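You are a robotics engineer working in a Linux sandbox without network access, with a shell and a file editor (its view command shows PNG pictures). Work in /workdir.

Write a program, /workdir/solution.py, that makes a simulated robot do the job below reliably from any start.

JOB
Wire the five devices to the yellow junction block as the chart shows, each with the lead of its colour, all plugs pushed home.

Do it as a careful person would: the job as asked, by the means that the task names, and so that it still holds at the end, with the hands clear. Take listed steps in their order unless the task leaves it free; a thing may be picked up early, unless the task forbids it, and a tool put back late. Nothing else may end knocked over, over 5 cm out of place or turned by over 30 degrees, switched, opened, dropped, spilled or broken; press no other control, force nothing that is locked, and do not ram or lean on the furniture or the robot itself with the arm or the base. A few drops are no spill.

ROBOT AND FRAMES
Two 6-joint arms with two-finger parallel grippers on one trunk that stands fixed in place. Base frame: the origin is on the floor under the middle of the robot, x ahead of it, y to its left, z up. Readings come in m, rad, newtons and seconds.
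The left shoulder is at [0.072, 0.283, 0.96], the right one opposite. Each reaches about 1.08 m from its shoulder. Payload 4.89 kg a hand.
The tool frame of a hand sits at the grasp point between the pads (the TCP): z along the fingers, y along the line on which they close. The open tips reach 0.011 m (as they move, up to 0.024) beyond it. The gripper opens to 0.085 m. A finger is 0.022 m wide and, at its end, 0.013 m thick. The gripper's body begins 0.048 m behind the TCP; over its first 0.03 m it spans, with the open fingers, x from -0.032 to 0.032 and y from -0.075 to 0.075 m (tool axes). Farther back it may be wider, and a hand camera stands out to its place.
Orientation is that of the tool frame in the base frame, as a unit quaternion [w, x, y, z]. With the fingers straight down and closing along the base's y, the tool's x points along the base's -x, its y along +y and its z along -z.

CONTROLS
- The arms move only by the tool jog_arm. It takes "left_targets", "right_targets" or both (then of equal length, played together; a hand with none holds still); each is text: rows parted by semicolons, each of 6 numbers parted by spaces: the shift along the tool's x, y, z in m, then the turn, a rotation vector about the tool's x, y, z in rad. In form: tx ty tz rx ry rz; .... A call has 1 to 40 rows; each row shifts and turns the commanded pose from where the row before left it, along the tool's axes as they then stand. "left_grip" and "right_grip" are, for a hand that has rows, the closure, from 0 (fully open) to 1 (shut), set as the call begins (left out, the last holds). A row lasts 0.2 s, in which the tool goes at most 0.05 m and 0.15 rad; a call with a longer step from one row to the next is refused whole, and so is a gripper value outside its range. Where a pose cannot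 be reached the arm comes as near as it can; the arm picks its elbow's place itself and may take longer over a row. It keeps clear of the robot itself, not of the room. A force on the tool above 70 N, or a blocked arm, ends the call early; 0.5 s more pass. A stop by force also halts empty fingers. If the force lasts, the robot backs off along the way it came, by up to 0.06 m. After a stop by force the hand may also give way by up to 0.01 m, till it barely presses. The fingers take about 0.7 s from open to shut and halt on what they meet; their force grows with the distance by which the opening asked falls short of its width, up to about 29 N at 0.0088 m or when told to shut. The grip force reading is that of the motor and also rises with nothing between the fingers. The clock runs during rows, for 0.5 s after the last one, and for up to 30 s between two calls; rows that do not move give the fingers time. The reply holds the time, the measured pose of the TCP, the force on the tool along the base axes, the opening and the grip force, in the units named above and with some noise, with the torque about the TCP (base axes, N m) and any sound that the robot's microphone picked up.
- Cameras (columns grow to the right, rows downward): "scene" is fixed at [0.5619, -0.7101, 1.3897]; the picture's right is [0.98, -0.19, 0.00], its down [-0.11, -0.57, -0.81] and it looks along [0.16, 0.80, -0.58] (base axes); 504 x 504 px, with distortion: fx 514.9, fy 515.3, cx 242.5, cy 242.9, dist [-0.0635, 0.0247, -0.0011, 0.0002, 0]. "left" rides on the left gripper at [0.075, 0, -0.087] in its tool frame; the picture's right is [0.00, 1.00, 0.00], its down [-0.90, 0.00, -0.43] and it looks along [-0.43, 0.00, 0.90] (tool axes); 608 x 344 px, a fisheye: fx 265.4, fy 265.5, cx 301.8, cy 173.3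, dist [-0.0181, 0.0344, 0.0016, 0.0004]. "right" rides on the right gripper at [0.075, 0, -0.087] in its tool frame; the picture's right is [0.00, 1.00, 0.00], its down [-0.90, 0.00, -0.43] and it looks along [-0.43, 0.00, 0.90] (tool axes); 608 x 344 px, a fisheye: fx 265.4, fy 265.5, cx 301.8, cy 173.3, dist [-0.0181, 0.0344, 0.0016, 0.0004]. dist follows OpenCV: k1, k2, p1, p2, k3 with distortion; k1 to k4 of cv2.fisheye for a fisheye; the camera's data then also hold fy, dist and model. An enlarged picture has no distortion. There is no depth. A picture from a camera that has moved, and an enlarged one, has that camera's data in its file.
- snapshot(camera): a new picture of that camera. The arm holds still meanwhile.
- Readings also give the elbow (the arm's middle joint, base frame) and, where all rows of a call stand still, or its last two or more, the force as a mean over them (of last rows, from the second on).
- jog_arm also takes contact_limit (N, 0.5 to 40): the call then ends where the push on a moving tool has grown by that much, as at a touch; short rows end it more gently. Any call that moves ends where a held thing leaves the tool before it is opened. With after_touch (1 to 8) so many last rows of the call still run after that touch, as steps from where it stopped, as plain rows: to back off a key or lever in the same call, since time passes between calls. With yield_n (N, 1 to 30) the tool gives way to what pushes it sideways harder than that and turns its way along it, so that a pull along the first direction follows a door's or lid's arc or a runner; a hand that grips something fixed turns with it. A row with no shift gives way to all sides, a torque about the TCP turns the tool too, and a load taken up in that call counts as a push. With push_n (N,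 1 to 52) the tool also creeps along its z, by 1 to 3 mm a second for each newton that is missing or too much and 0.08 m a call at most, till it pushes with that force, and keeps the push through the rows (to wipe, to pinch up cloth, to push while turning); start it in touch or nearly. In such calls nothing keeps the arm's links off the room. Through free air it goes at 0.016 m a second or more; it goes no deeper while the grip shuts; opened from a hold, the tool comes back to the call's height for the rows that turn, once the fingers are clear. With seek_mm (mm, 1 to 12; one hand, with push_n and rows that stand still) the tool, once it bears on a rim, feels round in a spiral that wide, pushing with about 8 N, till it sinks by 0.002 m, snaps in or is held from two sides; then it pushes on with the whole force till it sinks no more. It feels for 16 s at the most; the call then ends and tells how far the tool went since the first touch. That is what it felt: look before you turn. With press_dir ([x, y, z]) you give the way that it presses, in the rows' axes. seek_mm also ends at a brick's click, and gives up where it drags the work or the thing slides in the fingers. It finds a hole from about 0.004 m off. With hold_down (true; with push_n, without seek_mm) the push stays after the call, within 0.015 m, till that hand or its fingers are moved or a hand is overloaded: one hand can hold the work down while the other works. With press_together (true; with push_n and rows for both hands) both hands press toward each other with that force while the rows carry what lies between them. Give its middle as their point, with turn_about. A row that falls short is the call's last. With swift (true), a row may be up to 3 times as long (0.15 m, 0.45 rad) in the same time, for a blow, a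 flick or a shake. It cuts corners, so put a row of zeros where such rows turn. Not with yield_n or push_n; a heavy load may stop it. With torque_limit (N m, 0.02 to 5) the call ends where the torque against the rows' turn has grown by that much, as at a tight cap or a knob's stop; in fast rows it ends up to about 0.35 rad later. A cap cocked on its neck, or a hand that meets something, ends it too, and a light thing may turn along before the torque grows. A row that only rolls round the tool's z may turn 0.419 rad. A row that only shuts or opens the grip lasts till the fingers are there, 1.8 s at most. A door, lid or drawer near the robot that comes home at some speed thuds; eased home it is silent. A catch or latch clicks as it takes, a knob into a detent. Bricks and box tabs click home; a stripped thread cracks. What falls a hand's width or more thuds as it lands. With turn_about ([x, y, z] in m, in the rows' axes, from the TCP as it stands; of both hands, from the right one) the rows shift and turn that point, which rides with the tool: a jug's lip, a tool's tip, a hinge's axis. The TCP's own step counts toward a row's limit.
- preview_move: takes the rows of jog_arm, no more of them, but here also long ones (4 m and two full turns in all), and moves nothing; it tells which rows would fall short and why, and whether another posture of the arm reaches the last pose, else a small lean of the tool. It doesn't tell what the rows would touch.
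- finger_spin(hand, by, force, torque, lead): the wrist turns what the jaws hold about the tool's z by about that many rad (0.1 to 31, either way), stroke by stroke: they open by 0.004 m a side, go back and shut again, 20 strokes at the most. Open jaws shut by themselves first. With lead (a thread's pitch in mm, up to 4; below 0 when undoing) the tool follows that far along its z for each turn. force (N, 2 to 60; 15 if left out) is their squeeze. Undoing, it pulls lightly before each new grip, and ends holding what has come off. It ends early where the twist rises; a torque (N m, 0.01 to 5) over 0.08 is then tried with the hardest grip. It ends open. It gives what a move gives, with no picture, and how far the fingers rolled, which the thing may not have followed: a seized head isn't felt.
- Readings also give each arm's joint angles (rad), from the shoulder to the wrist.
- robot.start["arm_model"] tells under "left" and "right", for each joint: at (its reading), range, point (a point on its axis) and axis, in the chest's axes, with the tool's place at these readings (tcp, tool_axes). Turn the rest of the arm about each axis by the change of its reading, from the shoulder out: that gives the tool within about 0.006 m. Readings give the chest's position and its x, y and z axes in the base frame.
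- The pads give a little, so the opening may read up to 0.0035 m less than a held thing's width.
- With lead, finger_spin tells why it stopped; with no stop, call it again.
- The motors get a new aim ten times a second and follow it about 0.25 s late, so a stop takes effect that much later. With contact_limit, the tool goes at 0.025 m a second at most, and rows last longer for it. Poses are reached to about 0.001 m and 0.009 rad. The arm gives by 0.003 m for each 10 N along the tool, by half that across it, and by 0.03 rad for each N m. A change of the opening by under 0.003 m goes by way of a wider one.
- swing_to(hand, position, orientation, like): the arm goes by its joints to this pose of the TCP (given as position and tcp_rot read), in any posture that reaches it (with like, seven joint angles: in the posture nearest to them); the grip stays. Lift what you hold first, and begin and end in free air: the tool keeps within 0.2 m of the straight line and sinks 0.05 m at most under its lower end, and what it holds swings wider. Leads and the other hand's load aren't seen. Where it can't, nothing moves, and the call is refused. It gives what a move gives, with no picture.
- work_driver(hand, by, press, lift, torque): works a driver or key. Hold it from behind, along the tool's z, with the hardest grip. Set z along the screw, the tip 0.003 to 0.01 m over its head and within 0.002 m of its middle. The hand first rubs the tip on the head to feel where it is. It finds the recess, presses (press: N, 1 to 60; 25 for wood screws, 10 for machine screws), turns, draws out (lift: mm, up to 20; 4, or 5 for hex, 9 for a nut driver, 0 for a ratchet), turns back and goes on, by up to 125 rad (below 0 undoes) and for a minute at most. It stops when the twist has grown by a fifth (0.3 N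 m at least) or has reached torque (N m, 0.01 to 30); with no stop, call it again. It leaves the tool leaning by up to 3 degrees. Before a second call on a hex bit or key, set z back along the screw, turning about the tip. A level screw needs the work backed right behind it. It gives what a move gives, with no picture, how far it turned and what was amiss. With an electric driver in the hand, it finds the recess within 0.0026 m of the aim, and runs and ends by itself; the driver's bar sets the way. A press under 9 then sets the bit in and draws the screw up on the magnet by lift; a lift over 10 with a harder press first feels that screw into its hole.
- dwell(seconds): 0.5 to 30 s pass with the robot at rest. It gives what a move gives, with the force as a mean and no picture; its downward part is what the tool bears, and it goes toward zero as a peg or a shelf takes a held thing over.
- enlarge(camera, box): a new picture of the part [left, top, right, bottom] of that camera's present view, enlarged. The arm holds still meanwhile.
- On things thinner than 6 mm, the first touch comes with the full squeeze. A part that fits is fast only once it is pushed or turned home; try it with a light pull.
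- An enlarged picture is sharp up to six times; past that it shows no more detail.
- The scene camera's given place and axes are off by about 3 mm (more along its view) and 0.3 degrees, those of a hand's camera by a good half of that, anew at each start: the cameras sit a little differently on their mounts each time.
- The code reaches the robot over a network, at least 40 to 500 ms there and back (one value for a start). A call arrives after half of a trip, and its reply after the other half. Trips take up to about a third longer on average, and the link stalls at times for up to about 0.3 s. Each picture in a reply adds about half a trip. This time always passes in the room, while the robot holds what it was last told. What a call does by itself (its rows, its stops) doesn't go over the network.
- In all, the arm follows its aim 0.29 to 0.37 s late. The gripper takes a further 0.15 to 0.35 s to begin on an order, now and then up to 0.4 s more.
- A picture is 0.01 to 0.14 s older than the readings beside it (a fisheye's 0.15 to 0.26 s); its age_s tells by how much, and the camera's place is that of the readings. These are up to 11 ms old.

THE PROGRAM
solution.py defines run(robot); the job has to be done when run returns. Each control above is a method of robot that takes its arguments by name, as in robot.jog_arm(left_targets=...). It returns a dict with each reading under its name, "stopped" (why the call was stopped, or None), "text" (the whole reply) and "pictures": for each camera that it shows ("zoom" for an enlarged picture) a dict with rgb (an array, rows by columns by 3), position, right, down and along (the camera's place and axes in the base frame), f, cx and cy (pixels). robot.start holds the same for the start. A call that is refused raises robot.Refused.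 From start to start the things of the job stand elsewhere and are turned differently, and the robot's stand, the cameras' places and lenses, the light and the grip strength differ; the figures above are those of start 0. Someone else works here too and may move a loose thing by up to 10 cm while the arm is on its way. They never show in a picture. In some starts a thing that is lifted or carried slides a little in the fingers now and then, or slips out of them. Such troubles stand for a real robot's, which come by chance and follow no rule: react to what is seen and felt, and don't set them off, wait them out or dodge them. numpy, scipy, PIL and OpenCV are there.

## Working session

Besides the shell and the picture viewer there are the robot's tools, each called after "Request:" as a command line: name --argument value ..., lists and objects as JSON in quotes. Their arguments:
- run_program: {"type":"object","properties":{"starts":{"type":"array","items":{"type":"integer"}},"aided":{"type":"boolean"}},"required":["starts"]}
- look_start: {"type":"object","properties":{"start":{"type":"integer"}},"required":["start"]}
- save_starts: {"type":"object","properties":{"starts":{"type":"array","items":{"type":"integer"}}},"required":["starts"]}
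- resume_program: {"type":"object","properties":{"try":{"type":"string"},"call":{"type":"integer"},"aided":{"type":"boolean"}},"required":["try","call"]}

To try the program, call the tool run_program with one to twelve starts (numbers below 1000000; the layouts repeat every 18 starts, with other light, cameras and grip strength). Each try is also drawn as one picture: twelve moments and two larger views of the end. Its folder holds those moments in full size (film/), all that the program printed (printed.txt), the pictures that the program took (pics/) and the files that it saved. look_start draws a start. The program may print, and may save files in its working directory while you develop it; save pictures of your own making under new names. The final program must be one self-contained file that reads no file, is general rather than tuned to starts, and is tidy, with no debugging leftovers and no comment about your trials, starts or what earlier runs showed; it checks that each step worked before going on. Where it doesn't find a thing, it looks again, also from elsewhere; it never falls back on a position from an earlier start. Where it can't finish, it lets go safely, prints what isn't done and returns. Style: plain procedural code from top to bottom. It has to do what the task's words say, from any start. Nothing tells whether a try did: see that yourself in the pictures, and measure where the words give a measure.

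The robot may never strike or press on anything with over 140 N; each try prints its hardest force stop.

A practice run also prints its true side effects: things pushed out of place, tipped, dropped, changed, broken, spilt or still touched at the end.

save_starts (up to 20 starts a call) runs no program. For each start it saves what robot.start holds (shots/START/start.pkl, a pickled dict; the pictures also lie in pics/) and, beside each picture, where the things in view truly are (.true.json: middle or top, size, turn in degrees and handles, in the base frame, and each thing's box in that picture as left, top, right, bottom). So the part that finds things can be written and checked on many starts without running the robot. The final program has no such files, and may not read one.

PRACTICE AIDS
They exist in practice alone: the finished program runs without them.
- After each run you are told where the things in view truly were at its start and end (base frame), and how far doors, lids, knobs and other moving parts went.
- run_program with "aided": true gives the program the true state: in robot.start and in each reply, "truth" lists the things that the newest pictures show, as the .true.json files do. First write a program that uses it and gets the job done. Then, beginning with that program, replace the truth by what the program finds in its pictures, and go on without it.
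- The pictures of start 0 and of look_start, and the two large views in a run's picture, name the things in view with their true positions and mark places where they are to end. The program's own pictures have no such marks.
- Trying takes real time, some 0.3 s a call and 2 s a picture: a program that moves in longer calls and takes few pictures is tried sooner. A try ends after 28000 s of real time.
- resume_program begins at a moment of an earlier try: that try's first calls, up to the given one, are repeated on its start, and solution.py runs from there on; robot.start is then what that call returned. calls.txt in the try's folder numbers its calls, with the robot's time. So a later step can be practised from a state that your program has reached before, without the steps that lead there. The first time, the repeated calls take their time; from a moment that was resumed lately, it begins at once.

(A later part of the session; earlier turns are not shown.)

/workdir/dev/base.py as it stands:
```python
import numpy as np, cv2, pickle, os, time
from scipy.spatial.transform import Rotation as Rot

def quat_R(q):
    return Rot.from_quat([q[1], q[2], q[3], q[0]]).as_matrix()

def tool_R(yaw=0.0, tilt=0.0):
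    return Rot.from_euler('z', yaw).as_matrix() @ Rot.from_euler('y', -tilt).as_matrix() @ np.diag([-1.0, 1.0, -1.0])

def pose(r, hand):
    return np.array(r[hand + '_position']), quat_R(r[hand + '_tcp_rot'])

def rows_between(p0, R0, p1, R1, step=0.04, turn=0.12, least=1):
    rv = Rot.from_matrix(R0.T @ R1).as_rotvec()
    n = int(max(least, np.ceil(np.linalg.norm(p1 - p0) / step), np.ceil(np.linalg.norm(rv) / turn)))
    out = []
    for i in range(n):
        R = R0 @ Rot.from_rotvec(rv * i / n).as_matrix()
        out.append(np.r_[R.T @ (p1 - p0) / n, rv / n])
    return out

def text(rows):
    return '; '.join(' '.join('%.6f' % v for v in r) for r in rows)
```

Request:
run_program --starts '[0]'

```text
start 0: the program ran to its end; ended at 17 s after 14 calls; force stops 0; side effects: none; picture: runs/003_start0/film.png
truly, at the start (base frame, m): green lead middle [0.589, 0.283, 0.743]; green plug middle [0.698, 0.318, 0.746], turned -95.0 degrees; green plug middle [0.69, 0.228, 0.746], turned -95.0 degrees; red lead middle [0.625, 0.125, 0.743]; red plug middle [0.721, 0.181, 0.746], turned -82.0 degrees; red plug middle [0.737, 0.101, 0.746], turned -82.0 degrees; white lead middle [0.679, 0.032, 0.743]; white plug middle [0.792, 0.046, 0.746], turned -107.0 degrees; white plug middle [0.768, -0.041, 0.746], turned -105.0 degrees; blue lead middle [0.653, -0.147, 0.745]; blue plug middle [0.745, -0.09, 0.746], turned -85.0 degrees; blue plug middle [0.77, -0.176, 0.746], turned -84.0 degrees; yellow lead middle [0.647, -0.153, 0.743]; yellow plug middle [0.769, -0.133, 0.746], turned -103.0 degrees; yellow plug middle [0.728, -0.223, 0.746], turned -100.0 degrees
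truly, at the end (base frame, m): green lead middle [0.589, 0.283, 0.743]; green plug middle [0.698, 0.318, 0.746], turned -95.0 degrees; green plug middle [0.69, 0.228, 0.746], turned -95.0 degrees; red lead middle [0.625, 0.125, 0.743]; red plug middle [0.721, 0.181, 0.746], turned -82.0 degrees; red plug middle [0.737, 0.101, 0.746], turned -82.0 degrees; white lead middle [0.679, 0.032, 0.743]; white plug middle [0.792, 0.046, 0.746], turned -107.0 degrees; white plug middle [0.768, -0.041, 0.746], turned -105.0 degrees; blue lead middle [0.653, -0.147, 0.745]; blue plug middle [0.745, -0.09, 0.746], turned -85.0 degrees; blue plug middle [0.77, -0.176, 0.746], turned -84.0 degrees; yellow lead middle [0.647, -0.153, 0.743]; yellow plug middle [0.769, -0.133, 0.746], turned -103.0 degrees; yellow plug middle [0.728, -0.223, 0.746], turned -100.0 degrees; wiring chart middle [1.131, 0.185, 0.908], turned -87.0 degrees
 [0.01, 0.04, 0.0]
left_width: 0.085
left_finger_force: 0.2
left_joint angles: [0.576, 0.977, 0.0, 1.098, 2.597, 1.88, 0.492]
left_elbow: [0.3527, 0.2223, 1.2]
right_position: [0.5487, -0.3995, 0.9978]
right_tcp_rot: [0.0, 0.0, 1.0, 0.0]
right_force: [0.9, 0.1, -0.7]
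right_mean force: [0.1, -0.07, -0.01]
right_moment: [0.01, -0.01, 0.01]
right_width: 0.0853
right_finger_force: 0.2
right_joint angles: [-0.234, 0.014, 0.0, 1.936, 1.95, 1.571, -0.234]
right_elbow: [0.0639, -0.4155, 1.3836]
left joints allow a turn about the tool's z of: [3.491, -2.443]
chest position: [-0.0004, -0.0, 0.9601]
chest axes: [[1.0, 0.0, 0.0], [0.0, 1.0, 0.0], [0.0, 0.0, 1.0]] [] 

taken ['left'] 

2.70 times; it has an f, cx and cy of its own {'zoom': {'position': array([ 0.6679, -0.1188,  0.8876]), 'right': array([ 0.0013,  1.    , -0.0016]), 'down': array([5.046e-01, 7.000e-04, 8.634e-01]), 'along': array([ 0.8634, -0.0019, -0.5046]), 'f': 715.9, 'cx': 310.0, 'cy': 348.2, 'age_s': 0.196, 'rgb': (608, 608, 3)}} 

time: 15.8
left_position: [0.7199, 0.2705, 0.8006]
left_tcp_rot: [0.151, -0.001, 0.989, -0.002]
left_force: [-0.5, 0.0, 0.6]
left_mean force: [-0.1, 0.71, 0.0]
left_moment: [0.02, 0.01, 0.02]
left_width: 0.085
left_finger_force: 0.0
left_joint angles: [0.026, 0.618, 0.0, 1.838, 2.759, 1.574, 0.026]
left_elbow: [0.3067, 0.4049, 1.3065]
right_position: [0.5488, -0.3992, 0.9979]
right_tcp_rot: [0.0, 0.0, 1.0, 0.0]
right_force: [0.1, 0.4, 0.1]
right_mean force: [0.03, -0.02, -0.01]
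right_moment: [0.04, -0.02, -0.03]
right_width: 0.0853
right_finger_force: 0.0
right_joint angles: [-0.234, 0.014, 0.0, 1.936, 1.95, 1.571, -0.234]
right_elbow: [0.0707, -0.4172, 1.3844]
left joints allow a turn about the tool's z of: [2.967, -2.967]
chest position: [-0.0004, -0.0, 0.9601]
chest axes: [[1.0, 0.0001, 0.0], [-0.0001, 1.0, 0.0], [0.0, 0.0, 1.0]] [] 

taken ['left'] 

2.65 times; it has an f, cx and cy of its own {'zoom': {'position': array([0.6191, 0.2691, 0.863 ]), 'right': array([-0.0016,  1.    , -0.0058]), 'down': array([0.7322, 0.005 , 0.6811]), 'along': array([ 0.6811, -0.0031, -0.7322]), 'f': 703.0, 'cx': 310.0, 'cy': 216.1, 'age_s': 0.191, 'rgb': (608, 608, 3)}} 

2.17 times; it has an f, cx and cy of its own {'zoom': {'position': array([ 0.5619, -0.7101,  1.3897]), 'right': array([ 0.9809, -0.1946,  0.    ]), 'down': array([-0.1131, -0.5701, -0.8138]), 'along': array([ 0.1583,  0.7982, -0.5812]), 'f': 1115.8, 'cx': 48.9, 'cy': 158.9, 'age_s': 0.097, 'rgb': (504, 504, 3)}}
```

```bash
cd /workdir; ls runs/003_start0 runs/003_start0/*; cat runs/003_start0/calls.txt; head -c 3500 runs/003_start0/printed.txt
```

```text
runs/003_start0/calls.txt
runs/003_start0/film.png
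runs/003_start0/log.pkl
runs/003_start0/printed.txt
runs/003_start0/solution.py

runs/003_start0:
calls.txt
film
film.png
log.pkl
pics
printed.txt
solution.py

runs/003_start0/film:
00_0s.png
01_0s.png
02_5s.png
03_5s.png
04_5s.png
05_12s.png
06_12s.png
07_17s.png
08_17s.png
09_17s.png
10_17s.png
11_17s.png

runs/003_start0/pics:
000_left.json
000_left.png
000_right.json
000_right.png
000_scene.json
000_scene.png
004_left.json
004_left.png
005_zoom.json
005_zoom.png
007_left.json
007_left.png
008_zoom.json
008_zoom.png
011_left.json
011_left.png
012_zoom.json
012_zoom.png
014_left.json
014_left.png
015_zoom.json
015_zoom.png
016_zoom.json
016_zoom.png
1 2.5 s jog_arm
2 5.2 s jog_arm
3 5.5 s snapshot
4 6.0 s enlarge
5 8.3 s jog_arm
6 8.7 s snapshot
7 9.2 s enlarge
8 11.5 s jog_arm
9 11.8 s snapshot
10 12.3 s enlarge
11 15.8 s jog_arm
12 16.2 s snapshot
13 16.6 s enlarge
14 17.1 s enlarge
/workdir/runs/003_start0 ['.link', 'solution.py', 'printed.txt', 'pics'] True
time: 2.5
left_position: [0.6357, 0.3367, 0.9994]
left_tcp_rot: [0.0, 0.0, 1.0, 0.0]
left_force: [0.4, 0.8, -0.4]
left_mean force: [-0.08, -0.02, -0.17]
left_moment: [0.02, 0.03, 0.01]
left_width: 0.085
left_finger_force: 0.1
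left_joint angles: [-0.089, 0.229, 0.0, 1.684, 1.913, 1.571, -0.089]
left_elbow: [0.1569, 0.4221, 1.3719]
right_position: [0.5487, -0.3995, 0.9978]
right_tcp_rot: [0.0, 0.0, 1.0, 0.0]
right_force: [-0.3, 0.3, -0.5]
right_mean force: [0.35, -0.88, -0.19]
right_moment: [0.01, 0.0, 0.01]
right_width: 0.0853
right_finger_force: 0.1
right_joint angles: [-0.234, 0.014, 0.0, 1.936, 1.95, 1.571, -0.234]
right_elbow: [0.0687, -0.4146, 1.3824]
right joints allow a turn about the tool's z of: [3.142, -2.793]
chest position: [-0.0004, -0.0, 0.9601]
chest axes: [[1.0, 0.0, 0.0], [0.0, 1.0, 0.0], [0.0, 0.0, 1.0]] [] 

time: 5.2
left_position: [0.7784, 0.1489, 0.8599]
left_tcp_rot: [0.294, 0.001, 0.956, -0.001]
left_force: [0.8, 1.3, 0.4]
left_mean force: [0.91, -0.34, 0.14]
left_moment: [-0.03, 0.0, -0.02]
left_width: 0.085
left_finger_force: 0.1
left_joint angles: [0.223, 0.693, 0.0, 1.677, 2.957, 1.691, 0.183]
left_elbow: [0.3199, 0.3512, 1.2864]
right_position: [0.5488, -0.3993, 0.9978]
right_tcp_rot: [0.0, 0.0, 1.0, 0.0]
right_force: [-0.6, -0.4, -1.2]
right_mean force: [0.12, -0.27, -0.22]
right_moment: [0.01, -0.01, 0.0]
right_width: 0.0853
right_finger_force: 0.1
right_joint angles: [-0.234, 0.014, 0.0, 1.936, 1.95, 1.571, -0.234]
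right_elbow: [0.0668, -0.4148, 1.3859]
left joints allow a turn about the tool's z of: [3.142, -2.793]
chest position: [-0.0004, -0.0, 0.9601]
chest axes: [[1.0, 0.0, 0.0], [0.0, 1.0, 0.0], [0.0, 0.0, 1.0]] [] 

taken ['left'] 

2.70 times; it has an f, cx and cy of its own {'zoom': {'position': array([0.6672, 0.15  , 0.8896]), 'right': array([ 0.0043,  1.    , -0.0046]), 'down': array([0.5035, 0.0018, 0.864 ]), 'along': array([ 0.864 , -0.0061, -0.5034]), 'f': 715.9, 'cx': 310.0, 'cy': 348.2, 'age_s': 0.199, 'rgb': (608, 608, 3)}} 

time: 8.3
left_position: [0.7819, 0.0017, 0.8616]
left_tcp_rot: [0.298, -0.002, 0.954, 0.003]
left_force: [0.7, -0.4, 0.4]
left_mean force: [0.35, -0.29, -0.02]
left_moment: [-0.01, 0.03, -0.01]
left_width: 0.085
left_finger_force: 0.0
left_joint angles: [0.436, 0.827, 0.0, 1.407, 2.791, 1.82, 0.368]
left_elbow: [0.3437, 0.2799, 1.2503]
right_position: [0.5488, -0.3994, 0.9979]
right_tcp_rot: [0.0, 0.0, 1.0, 0.0]
right_force: [-0.1, -0.8, 0.0]
right_mean force: [-0.11, -0.17, 0.05]
right_moment: [0.0, 0.0, -0.02]
right_width: 0.0853
right_finger_force: 0.1
right_joint angles: [-0.234, 0.014, 0.0, 1.936, 1.95, 1.571, -0.234]
right_elbow: [0.0639, -0.4155, 1.3836]
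left joints allow a turn about the tool's z of: [3.316, -2.618]
chest position: [-0.0004, -0.0, 0.9601]
chest axes: [[1.0, -0.0001, 0.0], [0.0001, 1.0, 0.0], [0.0, 0.0, 1.0]] [] 

taken ['left'] 

2.70 times; it has an f, cx and cy of its own {'zoom': {'position': array([6.688e-01, 7.000e-04, 8.893e-01]), 'right': array([-0.0049,  1.    ,  0.0044]), 'down': array([ 0.4966, -0.0014,  0.868 ]), 'along': array([ 0.8679,  0.0064, -0.4966]), 'f': 715.9, 'cx': 310.0, 'cy': 348.2, 'age_s': 0.198, 'rgb': (608, 608, 3)}} 

time: 11.5
left_position: [0.7804, -0.1187, 0.8564]
left_tcp_rot: [0.295, 0.001, 0.956, -0.001]
left_force: [0.0, -0.2, 0.2]
left_mean force: [0.12, -0.53, 0.11]
left_moment: [0.01, 0.04, 0.0]
left_width: 0.085
left_finge
```

```bash
cd /workdir; python3 -c "
import cv2,numpy as np
d='runs/003_start0/pics/'
z=[cv2.imread(d+n+'_zoom.png')[::-1,::-1] for n in ['005','008','012']]
w=[cv2.imread(d+n+'_left.png')[::-1,::-1] for n in ['004','007','011']]
cv2.imwrite('pics/a.png',np.vstack([np.hstack(w),np.hstack(z)]))
cv2.imwrite('pics/b.png',np.hstack([cv2.copyMakeBorder(cv2.imread(d+'014_left.png'),0,608-344,0,0,0),cv2.imread(d+'015_zoom.png'),cv2.resize(cv2.imread(d+'016_zoom.png'),(608,608))]))
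"
```

```text
(no output)
```

View /workdir/pics/a.png

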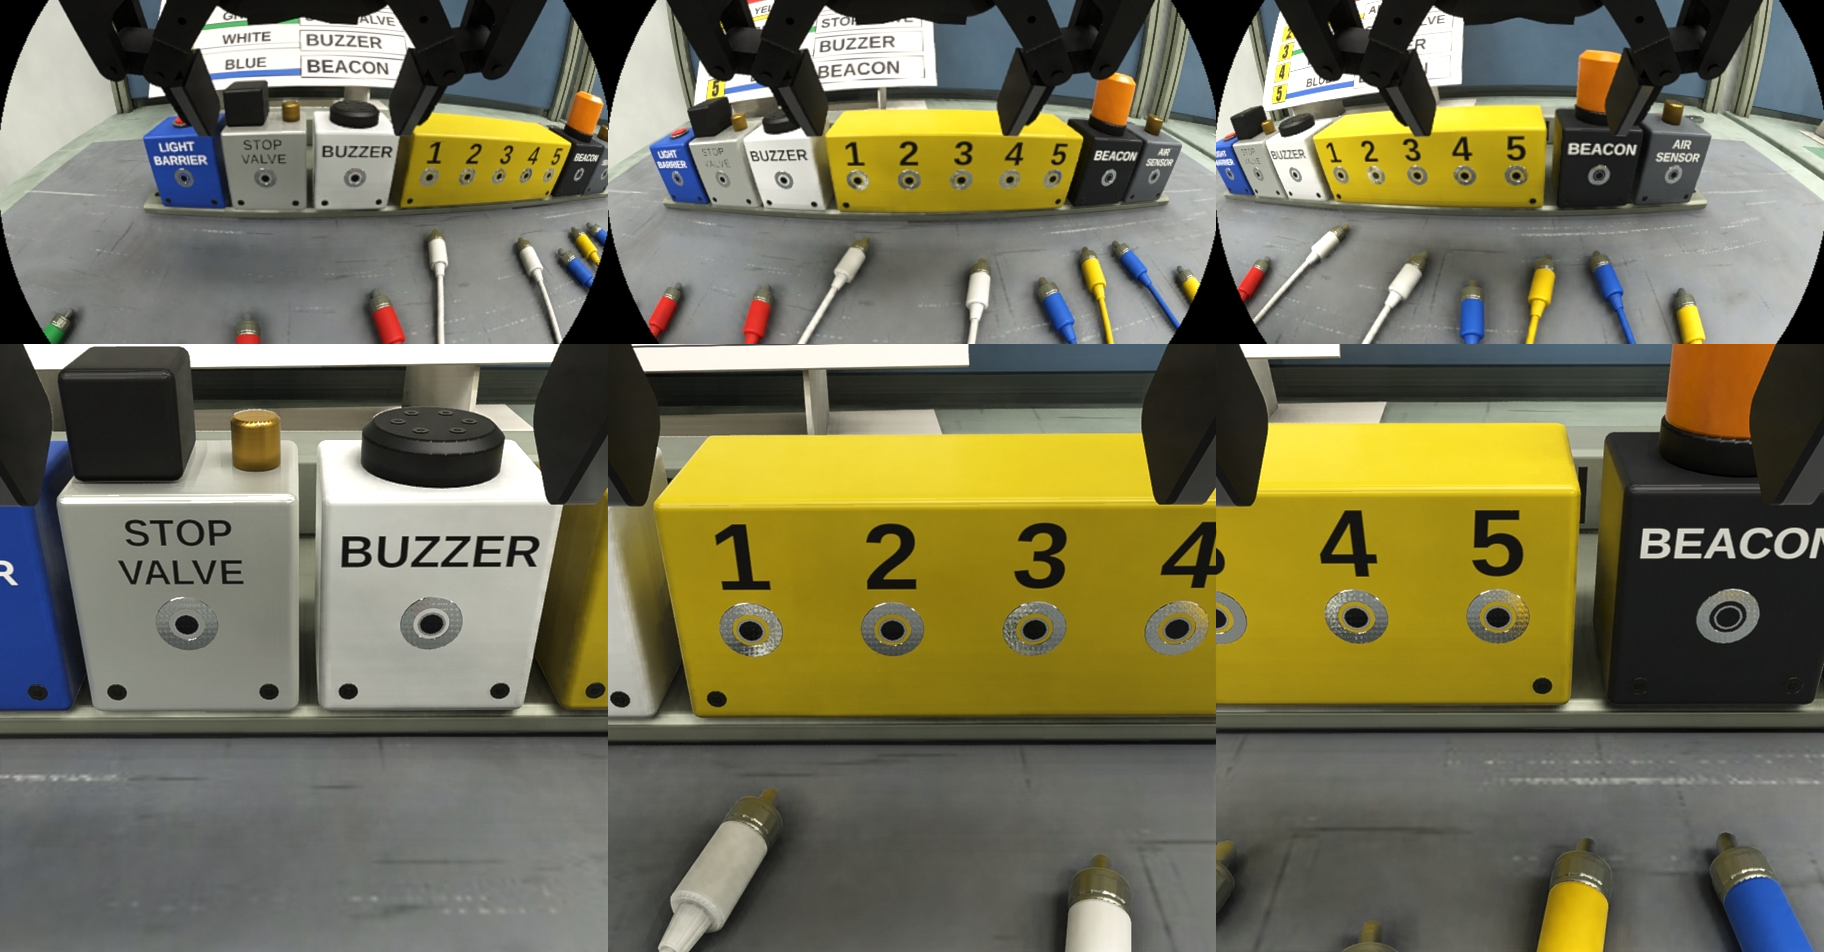

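View /workdir/pics/b.png

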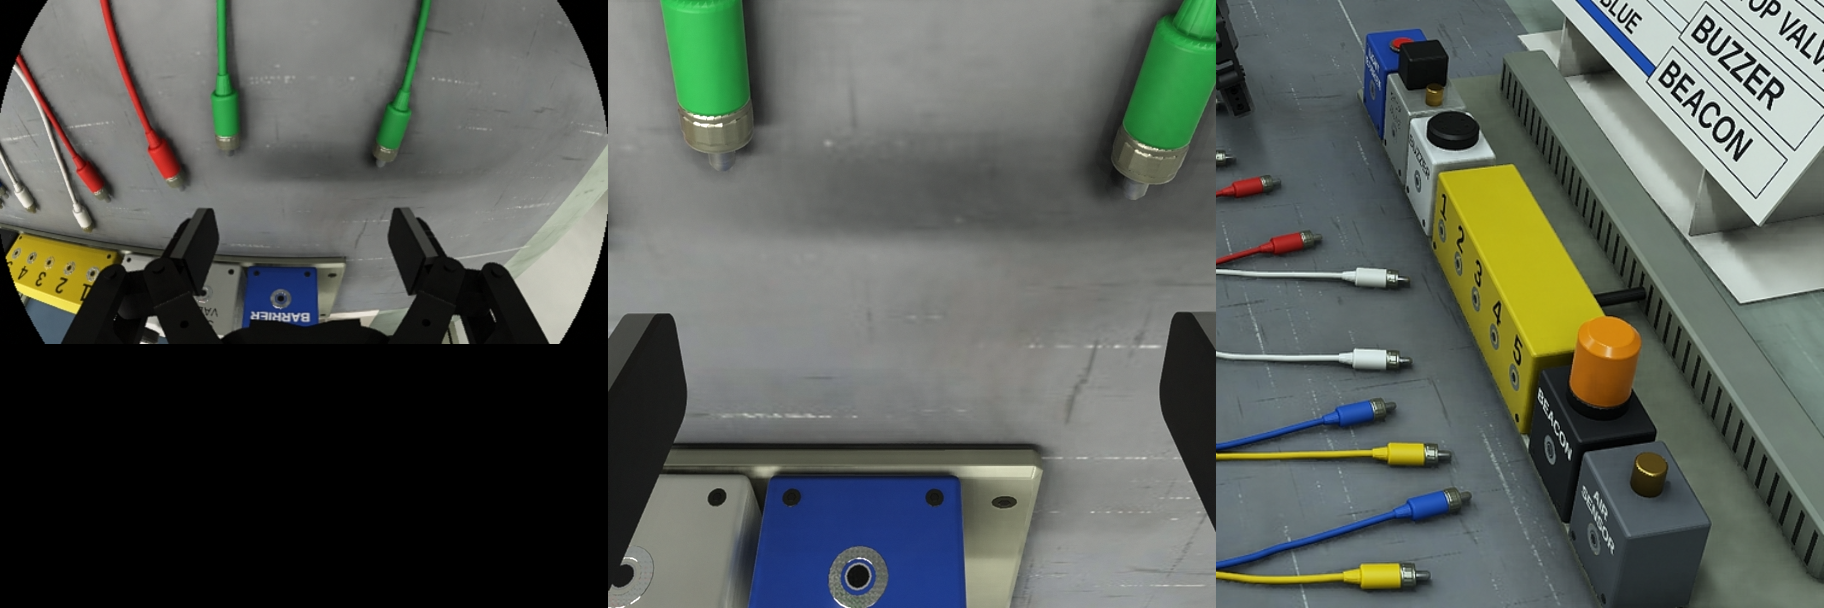

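```bash
cd /workdir; cat >> dev/base.py <<'EOF'

def cam_axes(pic):
    return np.array([pic['right'], pic['down'], pic['along']], float)

def project(pic, pts):
    q = (np.asarray(pts, float) - pic['position']) @ cam_axes(pic).T
    x, y, z = q[..., 0], q[..., 1], q[..., 2]
    k = pic.get('dist')
    if pic.get('model') == 'fisheye':
        r = np.hypot(x, y) + 1e-12
        t = np.arctan2(r, z)
        s = t * (1 + k[0] * t**2 + k[1] * t**4 + k[2] * t**6 + k[3] * t**8) / r
        u, v = x * s, y * s
    else:
        z = np.maximum(z, 1e-6)
        u, v = x / z, y / z
        if k is not None:
            r2 = u * u + v * v
            s = 1 + k[0] * r2 + k[1] * r2**2 + k[4] * r2**3
            u, v = u * s + 2 * k[2] * u * v + k[3] * (r2 + 2 * u * u), v * s + k[2] * (r2 + 2 * v * v) + 2 * k[3] * u * v
    return np.stack([pic['cx'] + pic['f'] * u, pic['cy'] + pic.get('fy', pic['f']) * v], -1)

def rays(pic, px):
    px = np.asarray(px, float).reshape(-1, 1, 2)
    K = np.array([[pic['f'], 0, pic['cx']], [0, pic.get('fy', pic['f']), pic['cy']], [0, 0, 1.0]])
    if pic.get('model') == 'fisheye':
        n = cv2.fisheye.undistortPoints(px, K, np.asarray(pic['dist'], float))
    else:
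        n = cv2.undistortPoints(px, K, np.asarray(pic.get('dist', np.zeros(5)), float))
    d = np.c_[n.reshape(-1, 2), np.ones(len(px))] @ cam_axes(pic)
    return d / np.linalg.norm(d, axis=1, keepdims=True)

def triangulate(obs):
    A = np.zeros((3, 3)); b = np.zeros(3)
    for o, d in obs:
        M = np.eye(3) - np.outer(d, d); A += M; b += M @ o
    p = np.linalg.solve(A, b)
    return p, [np.linalg.norm(np.cross(p - o, d)) for o, d in obs]

def plane_view(pic, origin, ex, ey, w, h, res):
    j, i = np.meshgrid(np.arange(w) - (w - 1) / 2, np.arange(h) - (h - 1) / 2)
    pts = np.asarray(origin) + res * (j[..., None] * np.asarray(ex) + i[..., None] * np.asarray(ey))
    m = project(pic, pts).astype(np.float32)
    return cv2.remap(pic['rgb'], m[..., 0], m[..., 1], cv2.INTER_CUBIC)
EOF
cat > dev/m1.py <<'EOF'
exec(open('dev/base.py').read())
np.set_printoptions(precision=4,suppress=True)
log=pickle.load(open('runs/003_start0/log.pkl','rb'))
print([ (list(l.keys()) ) for l in log[1:4]])
pics=[p for l in log for p in l['pictures'].values()]
L=[pics[0],pics[2],pics[4]]; Z=[pics[1],pics[3],pics[5]]
def f(u,v,k): return (607-(u-608*k),343-v)
def z(u,v,k): return (607-(u-608*k),607-(v-344))
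obs={'lb':[(L[0],f(184,178,0)),(L[1],f(678,180,1))],
'sv':[(Z[0],z(186,624,0)),(L[1],f(723,181,1))],
'bz':[(Z[0],z(431,623,0)),(L[1],f(786,180,1)),(L[2],f(1302,176,2))],
'1':[(L[0],f(429,178,0)),(Z[1],z(750,630,1)),(L[2],f(1341,175,2))],
'2':[(L[0],f(467,177,0)),(Z[1],z(892,630,1)),(L[2],f(1374,175,2))],
'3':[(L[0],f(499,176,0)),(Z[1],z(1034,629,1)),(Z[2],z(1219,619,2))],
'4':[(L[0],f(527,175,0)),(Z[1],z(1177,629,1)),(Z[2],z(1355,618,2))],
'5':[(L[0],f(549,174,0)),(L[1],f(1054,179,1)),(Z[2],z(1497,617,2))],
'be':[(L[0],f(580,173,0)),(L[1],f(1109,177,1)),(Z[2],z(1727,617,2))],
'as':[(L[1],f(1154,176,1)),(L[2],f(1672,175,2))]}
for k,o in obs.items():
    p,e=triangulate([(pc['position'],rays(pc,px)[0]) for pc,px in o]); print(k,p,np.array(e)*1000)
ims=[plane_view(p,[0.868,0.03,0.78],[0,-1,0],[0,0,-1],1800,400,0.0003) for p in Z+L[:1]]
cv2.imwrite('pics/a.png',np.vstack(ims)[:,:,::-1])
EOF
python3 dev/m1.py
```

```text
[['stopped', 'text', 'time', 'left_position', 'left_tcp_rot', 'left_force', 'left_mean force', 'left_moment', 'left_width', 'left_finger_force', 'left_joint angles', 'left_elbow', 'right_position', 'right_tcp_rot', 'right_force', 'right_mean force', 'right_moment', 'right_width', 'right_finger_force', 'right_joint angles', 'right_elbow', "left joints allow a turn about the tool's z of", 'chest position', 'chest axes', 'pictures'], ['stopped', 'text', 'taken', 'pictures'], ['stopped', 'text', '2.70 times; it has an f, cx and cy of its own', 'pictures']]
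lb [0.8398 0.2491 0.78  ] [0.6241 0.6241]
sv [0.8409 0.1805 0.78  ] [1.0757 1.0757]
bz [0.8472 0.1098 0.7767] [1.3423 2.236  2.1362]
1 [0.841  0.0454 0.781 ] [0.6414 1.0585 0.5486]
2 [0.8397 0.0058 0.7821] [0.2857 0.5108 0.2334]
3 [ 0.8415 -0.0353  0.7813] [0.3859 0.7971 0.6283]
4 [ 0.8394 -0.0746  0.783 ] [0.4706 0.4498 0.5523]
5 [ 0.8398 -0.1151  0.7829] [1.1554 1.1035 0.5721]
be [ 0.839  -0.1789  0.7841] [1.1885 0.2713 0.926 ]
as [ 0.8377 -0.2467  0.784 ] [0.6314 0.6314]
```

```bash
cd /workdir; cat > dev/probe2.py <<'EOF'
np.set_printoptions(precision=4, suppress=True, linewidth=200)
def run(robot):
    log = []
    r = robot.start
    cmd = {h: pose(r, h) for h in ('left', 'right')}
    T0 = time.time()
    def show(hand, tag=''):
        p, R = pose(r, hand)
        print(tag, 't=%.1f real=%.0f' % (r['time'], time.time() - T0), 'pos', p, 'err', (p - cmd[hand][0]) * 1000, 'rot err', Rot.from_matrix(R @ cmd[hand][1].T).as_rotvec() * 1000,
              'F', r[hand + '_force'], r.get(hand + '_mean force'), 'M', r[hand + '_moment'], 'w', r[hand + '_width'], r[hand + '_finger_force'], r['stopped'],
              [l for l in r['text'].split('\n') if not l.startswith(('left', 'right', 'chest', 'time'))])
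    def go(hand, p, R, grip=None, still=2, step=0.04, tag='', **kw):
        nonlocal r
        if grip is not None: kw[hand + '_grip'] = grip
        r = robot.jog_arm(**{hand + '_targets': text(rows_between(*cmd[hand], np.array(p), R, step) + [np.zeros(6)] * still)}, **kw)
        cmd[hand] = (np.array(p), R)
        show(hand, tag); log.append(r)
    def snap(cam):
        s = robot.snapshot(camera=cam); log.append(s); return s
    def zoom(cam, box):
        s = robot.enlarge(camera=cam, box=box); log.append(s); return s
    plugs = [t for t in r['truth']['things'] if t['name'] == 'green plug'] if isinstance(r['truth'], dict) else [t for t in r['truth'] if t['name'] == 'green plug']
    print(plugs)
    g = max(plugs, key=lambda t: t['centre'][1])
    c = np.array(g['centre']); yaw = np.radians(g['yaw'] + 90)
    R = tool_R(yaw, 0.3)
    go('right', [0.55, -0.4, 1.0], tool_R())
    tcp = c - R[:, 2] * 0.021
    go('left', tcp + [0, 0, 0.05], R, grip=0.6, tag='above')
    snap('left')
    go('left', tcp + [0, 0, 0.01], R, tag='near')
    snap('left')
    go('left', tcp + [0, 0, 0.0], R, tag='at')
    zoom('left', [250, 150, 354, 254])
    zoom('scene', [170, 160, 270, 260])
    go('left', tcp + [0, 0, 0.0], R, grip=1.0, still=4, tag='shut')
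    zoom('left', [250, 150, 354, 254])
    zoom('scene', [170, 160, 270, 260])
    go('left', tcp + [0, 0, 0.06], R, tag='lift')
    snap('left')
    zoom('left', [250, 150, 354, 254])
    R = tool_R(0, 0.3)
    sock = np.array([0.8409, 0.1805, 0.780])
    c = sock - [0.035 + 0.01, 0, 0]
    go('left', c - R[:, 2] * 0.021 + [0, 0, 0.03], R, tag='over')
    go('left', c - R[:, 2] * 0.021, R, tag='front')
    snap('left')
    zoom('left', [250, 170, 354, 274])
    snap('scene')
    zoom('scene', [240, 170, 340, 270])
    pickle.dump(log, open('log.pkl', 'wb'))
EOF
cat dev/base.py dev/probe2.py > solution.py
```

```text
(no output)
```

Request:
run_program --starts '[0]' --aided true

```text
start 0: the program ran to its end; ended at 23 s after 20 calls; force stops 0; side effects: ss green lead a is still touched; picture: runs/004_start0/film.png
truly, at the start (base frame, m): green lead middle [0.589, 0.283, 0.743]; green plug middle [0.698, 0.318, 0.746], turned -95.0 degrees; green plug middle [0.69, 0.228, 0.746], turned -95.0 degrees; red lead middle [0.625, 0.125, 0.743]; red plug middle [0.721, 0.181, 0.746], turned -82.0 degrees; red plug middle [0.737, 0.101, 0.746], turned -82.0 degrees; white lead middle [0.679, 0.032, 0.743]; white plug middle [0.792, 0.046, 0.746], turned -107.0 degrees; white plug middle [0.768, -0.041, 0.746], turned -105.0 degrees; blue lead middle [0.653, -0.147, 0.745]; blue plug middle [0.745, -0.09, 0.746], turned -85.0 degrees; blue plug middle [0.77, -0.176, 0.746], turned -84.0 degrees; yellow lead middle [0.647, -0.153, 0.743]; yellow plug middle [0.769, -0.133, 0.746], turned -103.0 degrees; yellow plug middle [0.728, -0.223, 0.746], turned -100.0 degrees
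truly, at the end (base frame, m): green lead middle [0.675, 0.2, 0.757]; green plug middle [0.793, 0.181, 0.779], turned -91.0 degrees; green plug middle [0.754, 0.203, 0.747], turned -71.0 degrees; red lead middle [0.625, 0.125, 0.743]; red plug middle [0.721, 0.18, 0.746], turned -82.0 degrees; red plug middle [0.737, 0.101, 0.746], turned -82.0 degrees; white lead middle [0.679, 0.032, 0.743]; white plug middle [0.792, 0.046, 0.746], turned -107.0 degrees; white plug middle [0.768, -0.041, 0.746], turned -105.0 degrees; blue lead middle [0.653, -0.147, 0.745]; blue plug middle [0.745, -0.09, 0.746], turned -85.0 degrees; blue plug middle [0.77, -0.176, 0.746], turned -84.0 degrees; yellow lead middle [0.647, -0.153, 0.743]; yellow plug middle [0.769, -0.133, 0.746], turned -103.0 degrees; yellow plug middle [0.728, -0.223, 0.746], turned -100.0 degrees; wiring chart middle [1.131, 0.185, 0.908], turned -87.0 degrees
[{'name': 'green plug', 'centre': [0.698, 0.318, 0.746], 'size': [0.014, 0.014, 0.052], 'yaw': -95.0, 'tilt': 90, 'foot_top_z': [0.737, 0.756]}, {'name': 'green plug', 'centre': [0.69, 0.228, 0.746], 'size': [0.014, 0.014, 0.052], 'yaw': -95.0, 'tilt': 90, 'foot_top_z': [0.737, 0.756]}]
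 t=2.5 real=1 pos [ 0.5487 -0.3996  0.9981] err [-1.3  0.4 -1.9] rot err [0. 0. 0.] F [-0.3, 0.3, -0.5] [0.35, -0.86, -0.19] M [0.01, 0.0, 0.01] w 0.0853 0.1 None []
above t=4.9 real=2 pos [0.692  0.3197 0.8176] err [0.1823 1.1591 1.5379] rot err [1.0131 0.5923 0.4216] F [0.8, 1.3, 0.4] [0.84, -0.03, -0.23] M [-0.03, 0.0, -0.02] w 0.0346 0.2 None []
near t=7.1 real=4 pos [0.6911 0.3189 0.778 ] err [-0.7177  0.3591  1.9379] rot err [1.0131 0.5923 0.4216] F [0.3, 0.9, 0.7] [0.16, 0.09, 0.1] M [-0.02, 0.01, 0.01] w 0.0346 0.1 None []
at t=9.2 real=6 pos [0.6913 0.3187 0.7666] err [-0.5177  0.1591  0.5379] rot err [1.0131 0.5923 0.4216] F [-0.2, 0.1, -0.1] [-0.08, -0.05, 0.11] M [0.0, -0.05, -0.01] w 0.0346 0.1 None []
shut t=12.7 real=9 pos [0.6913 0.3187 0.7668] err [-0.5177  0.1591  0.7379] rot err [1.0131 0.5923 0.4216] F [0.0, 0.4, 0.2] [0.13, 0.33, 0.29] M [-0.02, 0.01, 0.02] w 0.0135 28.8 None []
lift t=15.5 real=13 pos [0.692  0.3197 0.8285] err [0.1823 1.1591 2.4379] rot err [1.0131 0.5923 0.4216] F [0.0, 0.4, -0.1] [-0.22, -0.15, 0.07] M [0.01, 0.02, 0.0] w 0.0135 28.9 None []
over t=18.9 real=17 pos [0.787  0.1807 0.8293] err [-2.6941  0.2    -0.7621] rot err [-1.3803 -5.2986 -4.2556] F [-0.2, 0.3, 0.1] [0.63, -0.42, -0.08] M [-0.01, -0.01, -0.01] w 0.0129 28.6 None []
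front t=20.4 real=19 pos [0.7867 0.1813 0.7999] err [-2.9941  0.8    -0.1621] rot err [-1.3803 -5.2986 -4.2556] F [-0.2, 0.4, 0.0] [0.09, -0.09, -0.33] M [0.03, 0.02, 0.02] w 0.0129 28.7 None []
```

```bash
cd /workdir; cat > dev/sheet.py <<'EOF'
import sys,glob,cv2,numpy as np,os
def sheet(files,out,cols=4,cell=450):
    ims=[]
    for f in files:
        im=cv2.imread(f); s=cell/max(im.shape[:2]); im=cv2.resize(im,None,fx=s,fy=s,interpolation=cv2.INTER_AREA)
        c=np.zeros((cell,cell,3),np.uint8); c[:im.shape[0],:im.shape[1]]=im[:cell,:cell]
        cv2.putText(c,os.path.basename(f),(3,15),0,0.5,(0,255,255),1); ims.append(c)
    while len(ims)%cols: ims.append(np.zeros_like(ims[0]))
    cv2.imwrite(out,np.vstack([np.hstack(ims[i:i+cols]) for i in range(0,len(ims),cols)]))
if __name__=='__main__':
    sheet(sys.argv[4:],sys.argv[1],int(sys.argv[2]),int(sys.argv[3]))
EOF
python3 dev/sheet.py pics/a.png 4 450 $(ls runs/004_start0/pics/*.png | tail -n +4)
```

```text
(no output)
```

View /workdir/pics/a.png

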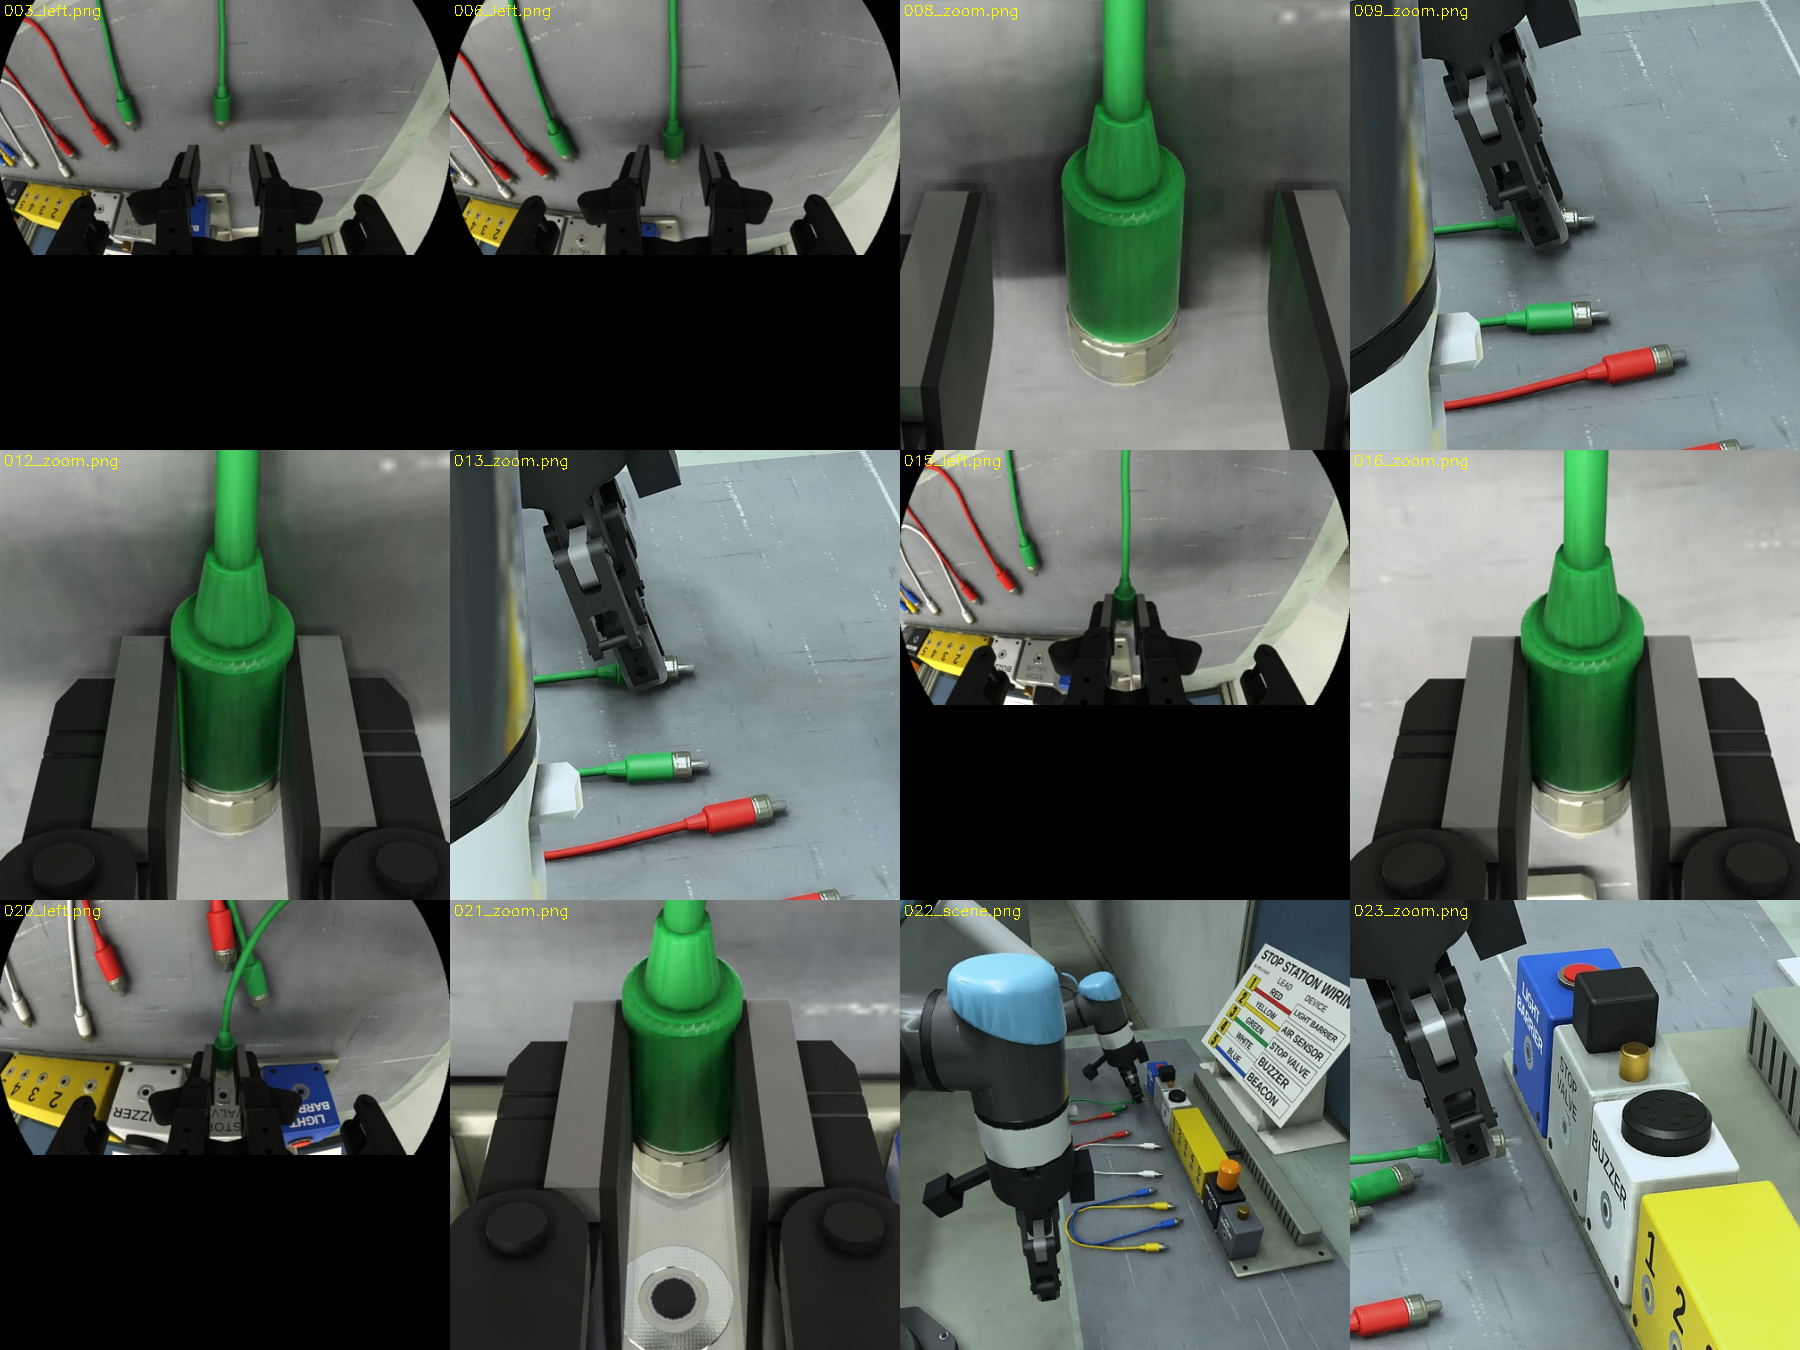

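View /workdir/runs/004_start0/film.png

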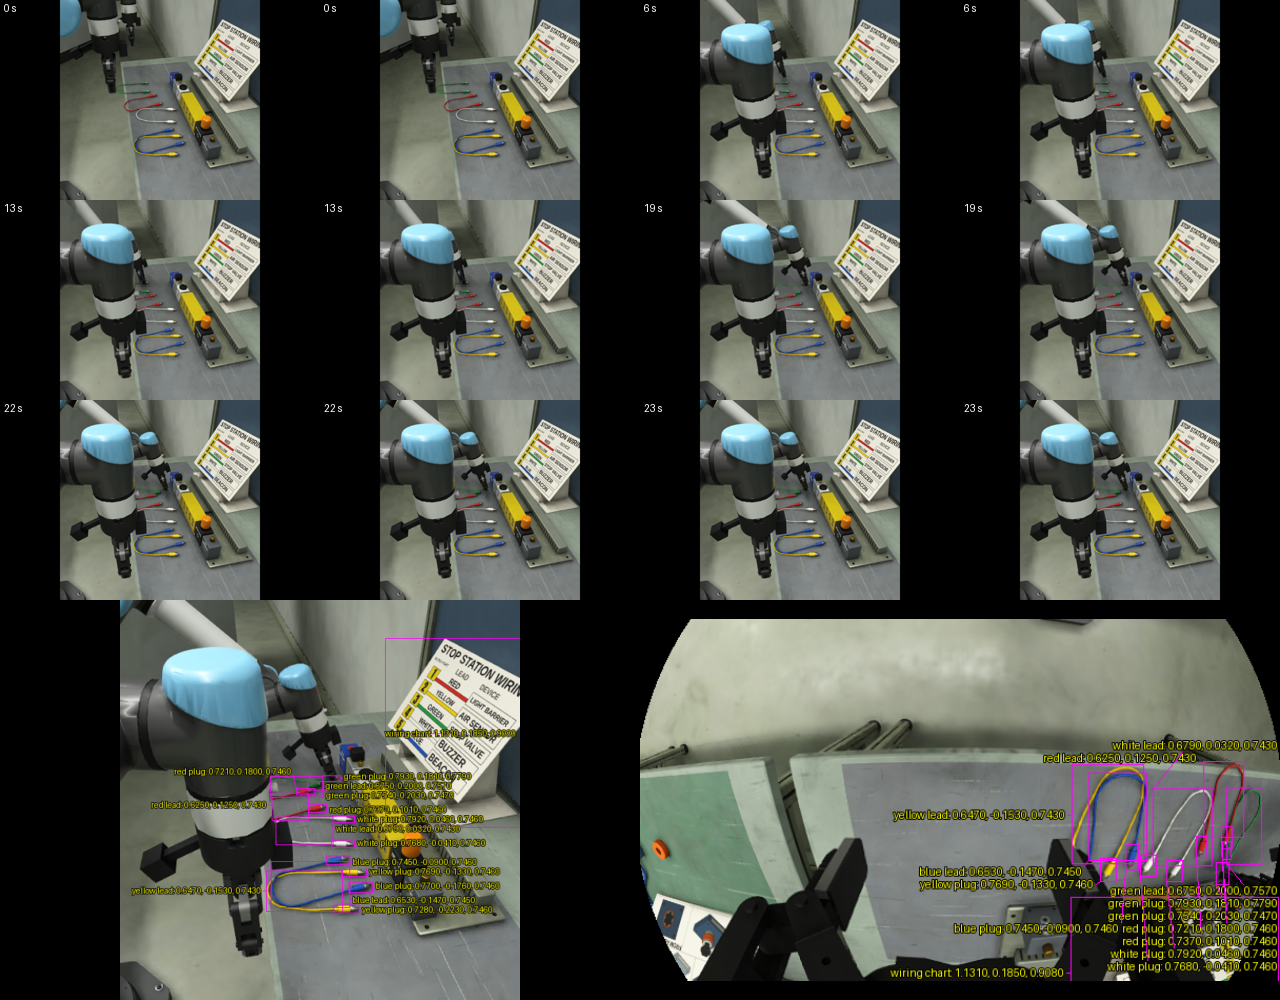

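```bash
cd /workdir; cat > dev/m2.py <<'EOF'
exec(open('dev/base.py').read())
np.set_printoptions(precision=4,suppress=True)
log=pickle.load(open('runs/004_start0/log.pkl','rb'))
pics=[p for l in log for p in l['pictures'].values()]
print([t for t in log[-1]['truth']] if not isinstance(log[-1]['truth'],dict) else log[-1]['truth'])
p=pics[3]
ims=[]
for c,yaw in (([0.69,0.228,0.746],-5),([0.721,0.181,0.746],8)):
    a=np.radians(yaw); ex=np.array([np.cos(a),np.sin(a),0]); v=np.array(c)-p['position']; ey=np.cross(v,ex); ey/=np.linalg.norm(ey)
    im=plane_view(p,c,ex,ey,1401,301,0.00005)
    for k in range(-35,36):
        cv2.line(im,(700+20*k,0),(700+20*k,20 if k%5==0 else 8),(255,255,0),1)
    for k in range(-7,8):
        cv2.line(im,(0,150+20*k),(20,150+20*k),(255,255,0),1)
    ims.append(im)
cv2.imwrite('pics/a.png',np.vstack(ims)[:,:,::-1])
EOF
python3 dev/m2.py; cat runs/004_start0/calls.txt | tail -8
```

```text
[{'name': 'green lead', 'centre': [0.675, 0.2, 0.757], 'corners': [[0.623, 0.234, 0.759], [0.607, 0.199, 0.748], [0.769, 0.181, 0.779], [0.769, 0.181, 0.779]], 'top_z': 0.779}, {'name': 'green plug', 'centre': [0.793, 0.181, 0.779], 'size': [0.014, 0.014, 0.052], 'yaw': -91.0, 'tilt': 91, 'foot_top_z': [0.77, 0.789]}, {'name': 'green plug', 'centre': [0.754, 0.203, 0.747], 'size': [0.014, 0.014, 0.052], 'yaw': -71.0, 'tilt': 90, 'foot_top_z': [0.739, 0.755]}, {'name': 'red lead', 'centre': [0.625, 0.125, 0.743], 'corners': [[0.698, 0.177, 0.746], [0.576, 0.153, 0.742], [0.584, 0.081, 0.742], [0.714, 0.097, 0.746]], 'top_z': 0.746}, {'name': 'red plug', 'centre': [0.721, 0.18, 0.746], 'size': [0.014, 0.014, 0.052], 'yaw': -82.0, 'tilt': 90, 'foot_top_z': [0.737, 0.756]}, {'name': 'red plug', 'centre': [0.737, 0.101, 0.746], 'size': [0.014, 0.014, 0.052], 'yaw':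 -82.0, 'tilt': 90, 'foot_top_z': [0.737, 0.756]}, {'name': 'white lead', 'centre': [0.679, 0.032, 0.743], 'corners': [[0.637, 0.077, 0.742], [0.622, 0.016, 0.742], [0.745, -0.035, 0.746], [0.769, 0.053, 0.746]], 'top_z': 0.746}, {'name': 'white plug', 'centre': [0.792, 0.046, 0.746], 'size': [0.014, 0.014, 0.052], 'yaw': -107.0, 'tilt': 90, 'foot_top_z': [0.737, 0.756]}, {'name': 'white plug', 'centre': [0.768, -0.041, 0.746], 'size': [0.014, 0.014, 0.052], 'yaw': -105.0, 'tilt': 90, 'foot_top_z': [0.737, 0.756]}, {'name': 'blue lead', 'centre': [0.653, -0.147, 0.745], 'corners': [[0.721, -0.092, 0.746], [0.603, -0.114, 0.747], [0.61, -0.19, 0.747], [0.746, -0.178, 0.746]], 'top_z': 0.747}, {'name': 'blue plug', 'centre': [0.745, -0.09, 0.746], 'size': [0.014, 0.014, 0.052], 'yaw': -85.0, 'tilt': 90, 'foot_top_z': [0.737, 0.756]}, {'name': 'blue plug', 'centre': [0.77, -0.176, 0.746], 'size': [0.014, 0.014, 0.052], 'yaw': -84.0, 'tilt': 90, 'foot_top_z': [0.737, 0.756]}, {'name': 'yellow lead', 'centre': [0.647, -0.153, 0.743], 'corners': [[0.597, -0.116, 0.742], [0.589, -0.176, 0.742], [0.704, -0.219, 0.746], [0.746, -0.127, 0.746]], 'top_z': 0.746}, {'name': 'yellow plug', 'centre': [0.769, -0.133, 0.746], 'size': [0.014, 0.014, 0.052], 'yaw': -103.0, 'tilt': 90, 'foot_top_z': [0.737, 0.756]}, {'name': 'yellow plug', 'centre': [0.728, -0.223, 0.746], 'size': [0.014, 0.014, 0.052], 'yaw': -100.0, 'tilt': 90, 'foot_top_z': [0.737, 0.756]}, {'name': 'wiring chart', 'centre': [1.131, 0.185, 0.908], 'size': [0.42, 0.193, 0.335], 'yaw': -87.0, 'tilt': 0, 'foot_top_z': [0.74, 1.075]}]
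13 15.8 s snapshot
14 16.3 s enlarge
15 18.9 s jog_arm
16 20.4 s jog_arm
17 20.8 s snapshot
18 21.3 s enlarge
19 21.8 s snapshot
20 22.3 s enlarge
```

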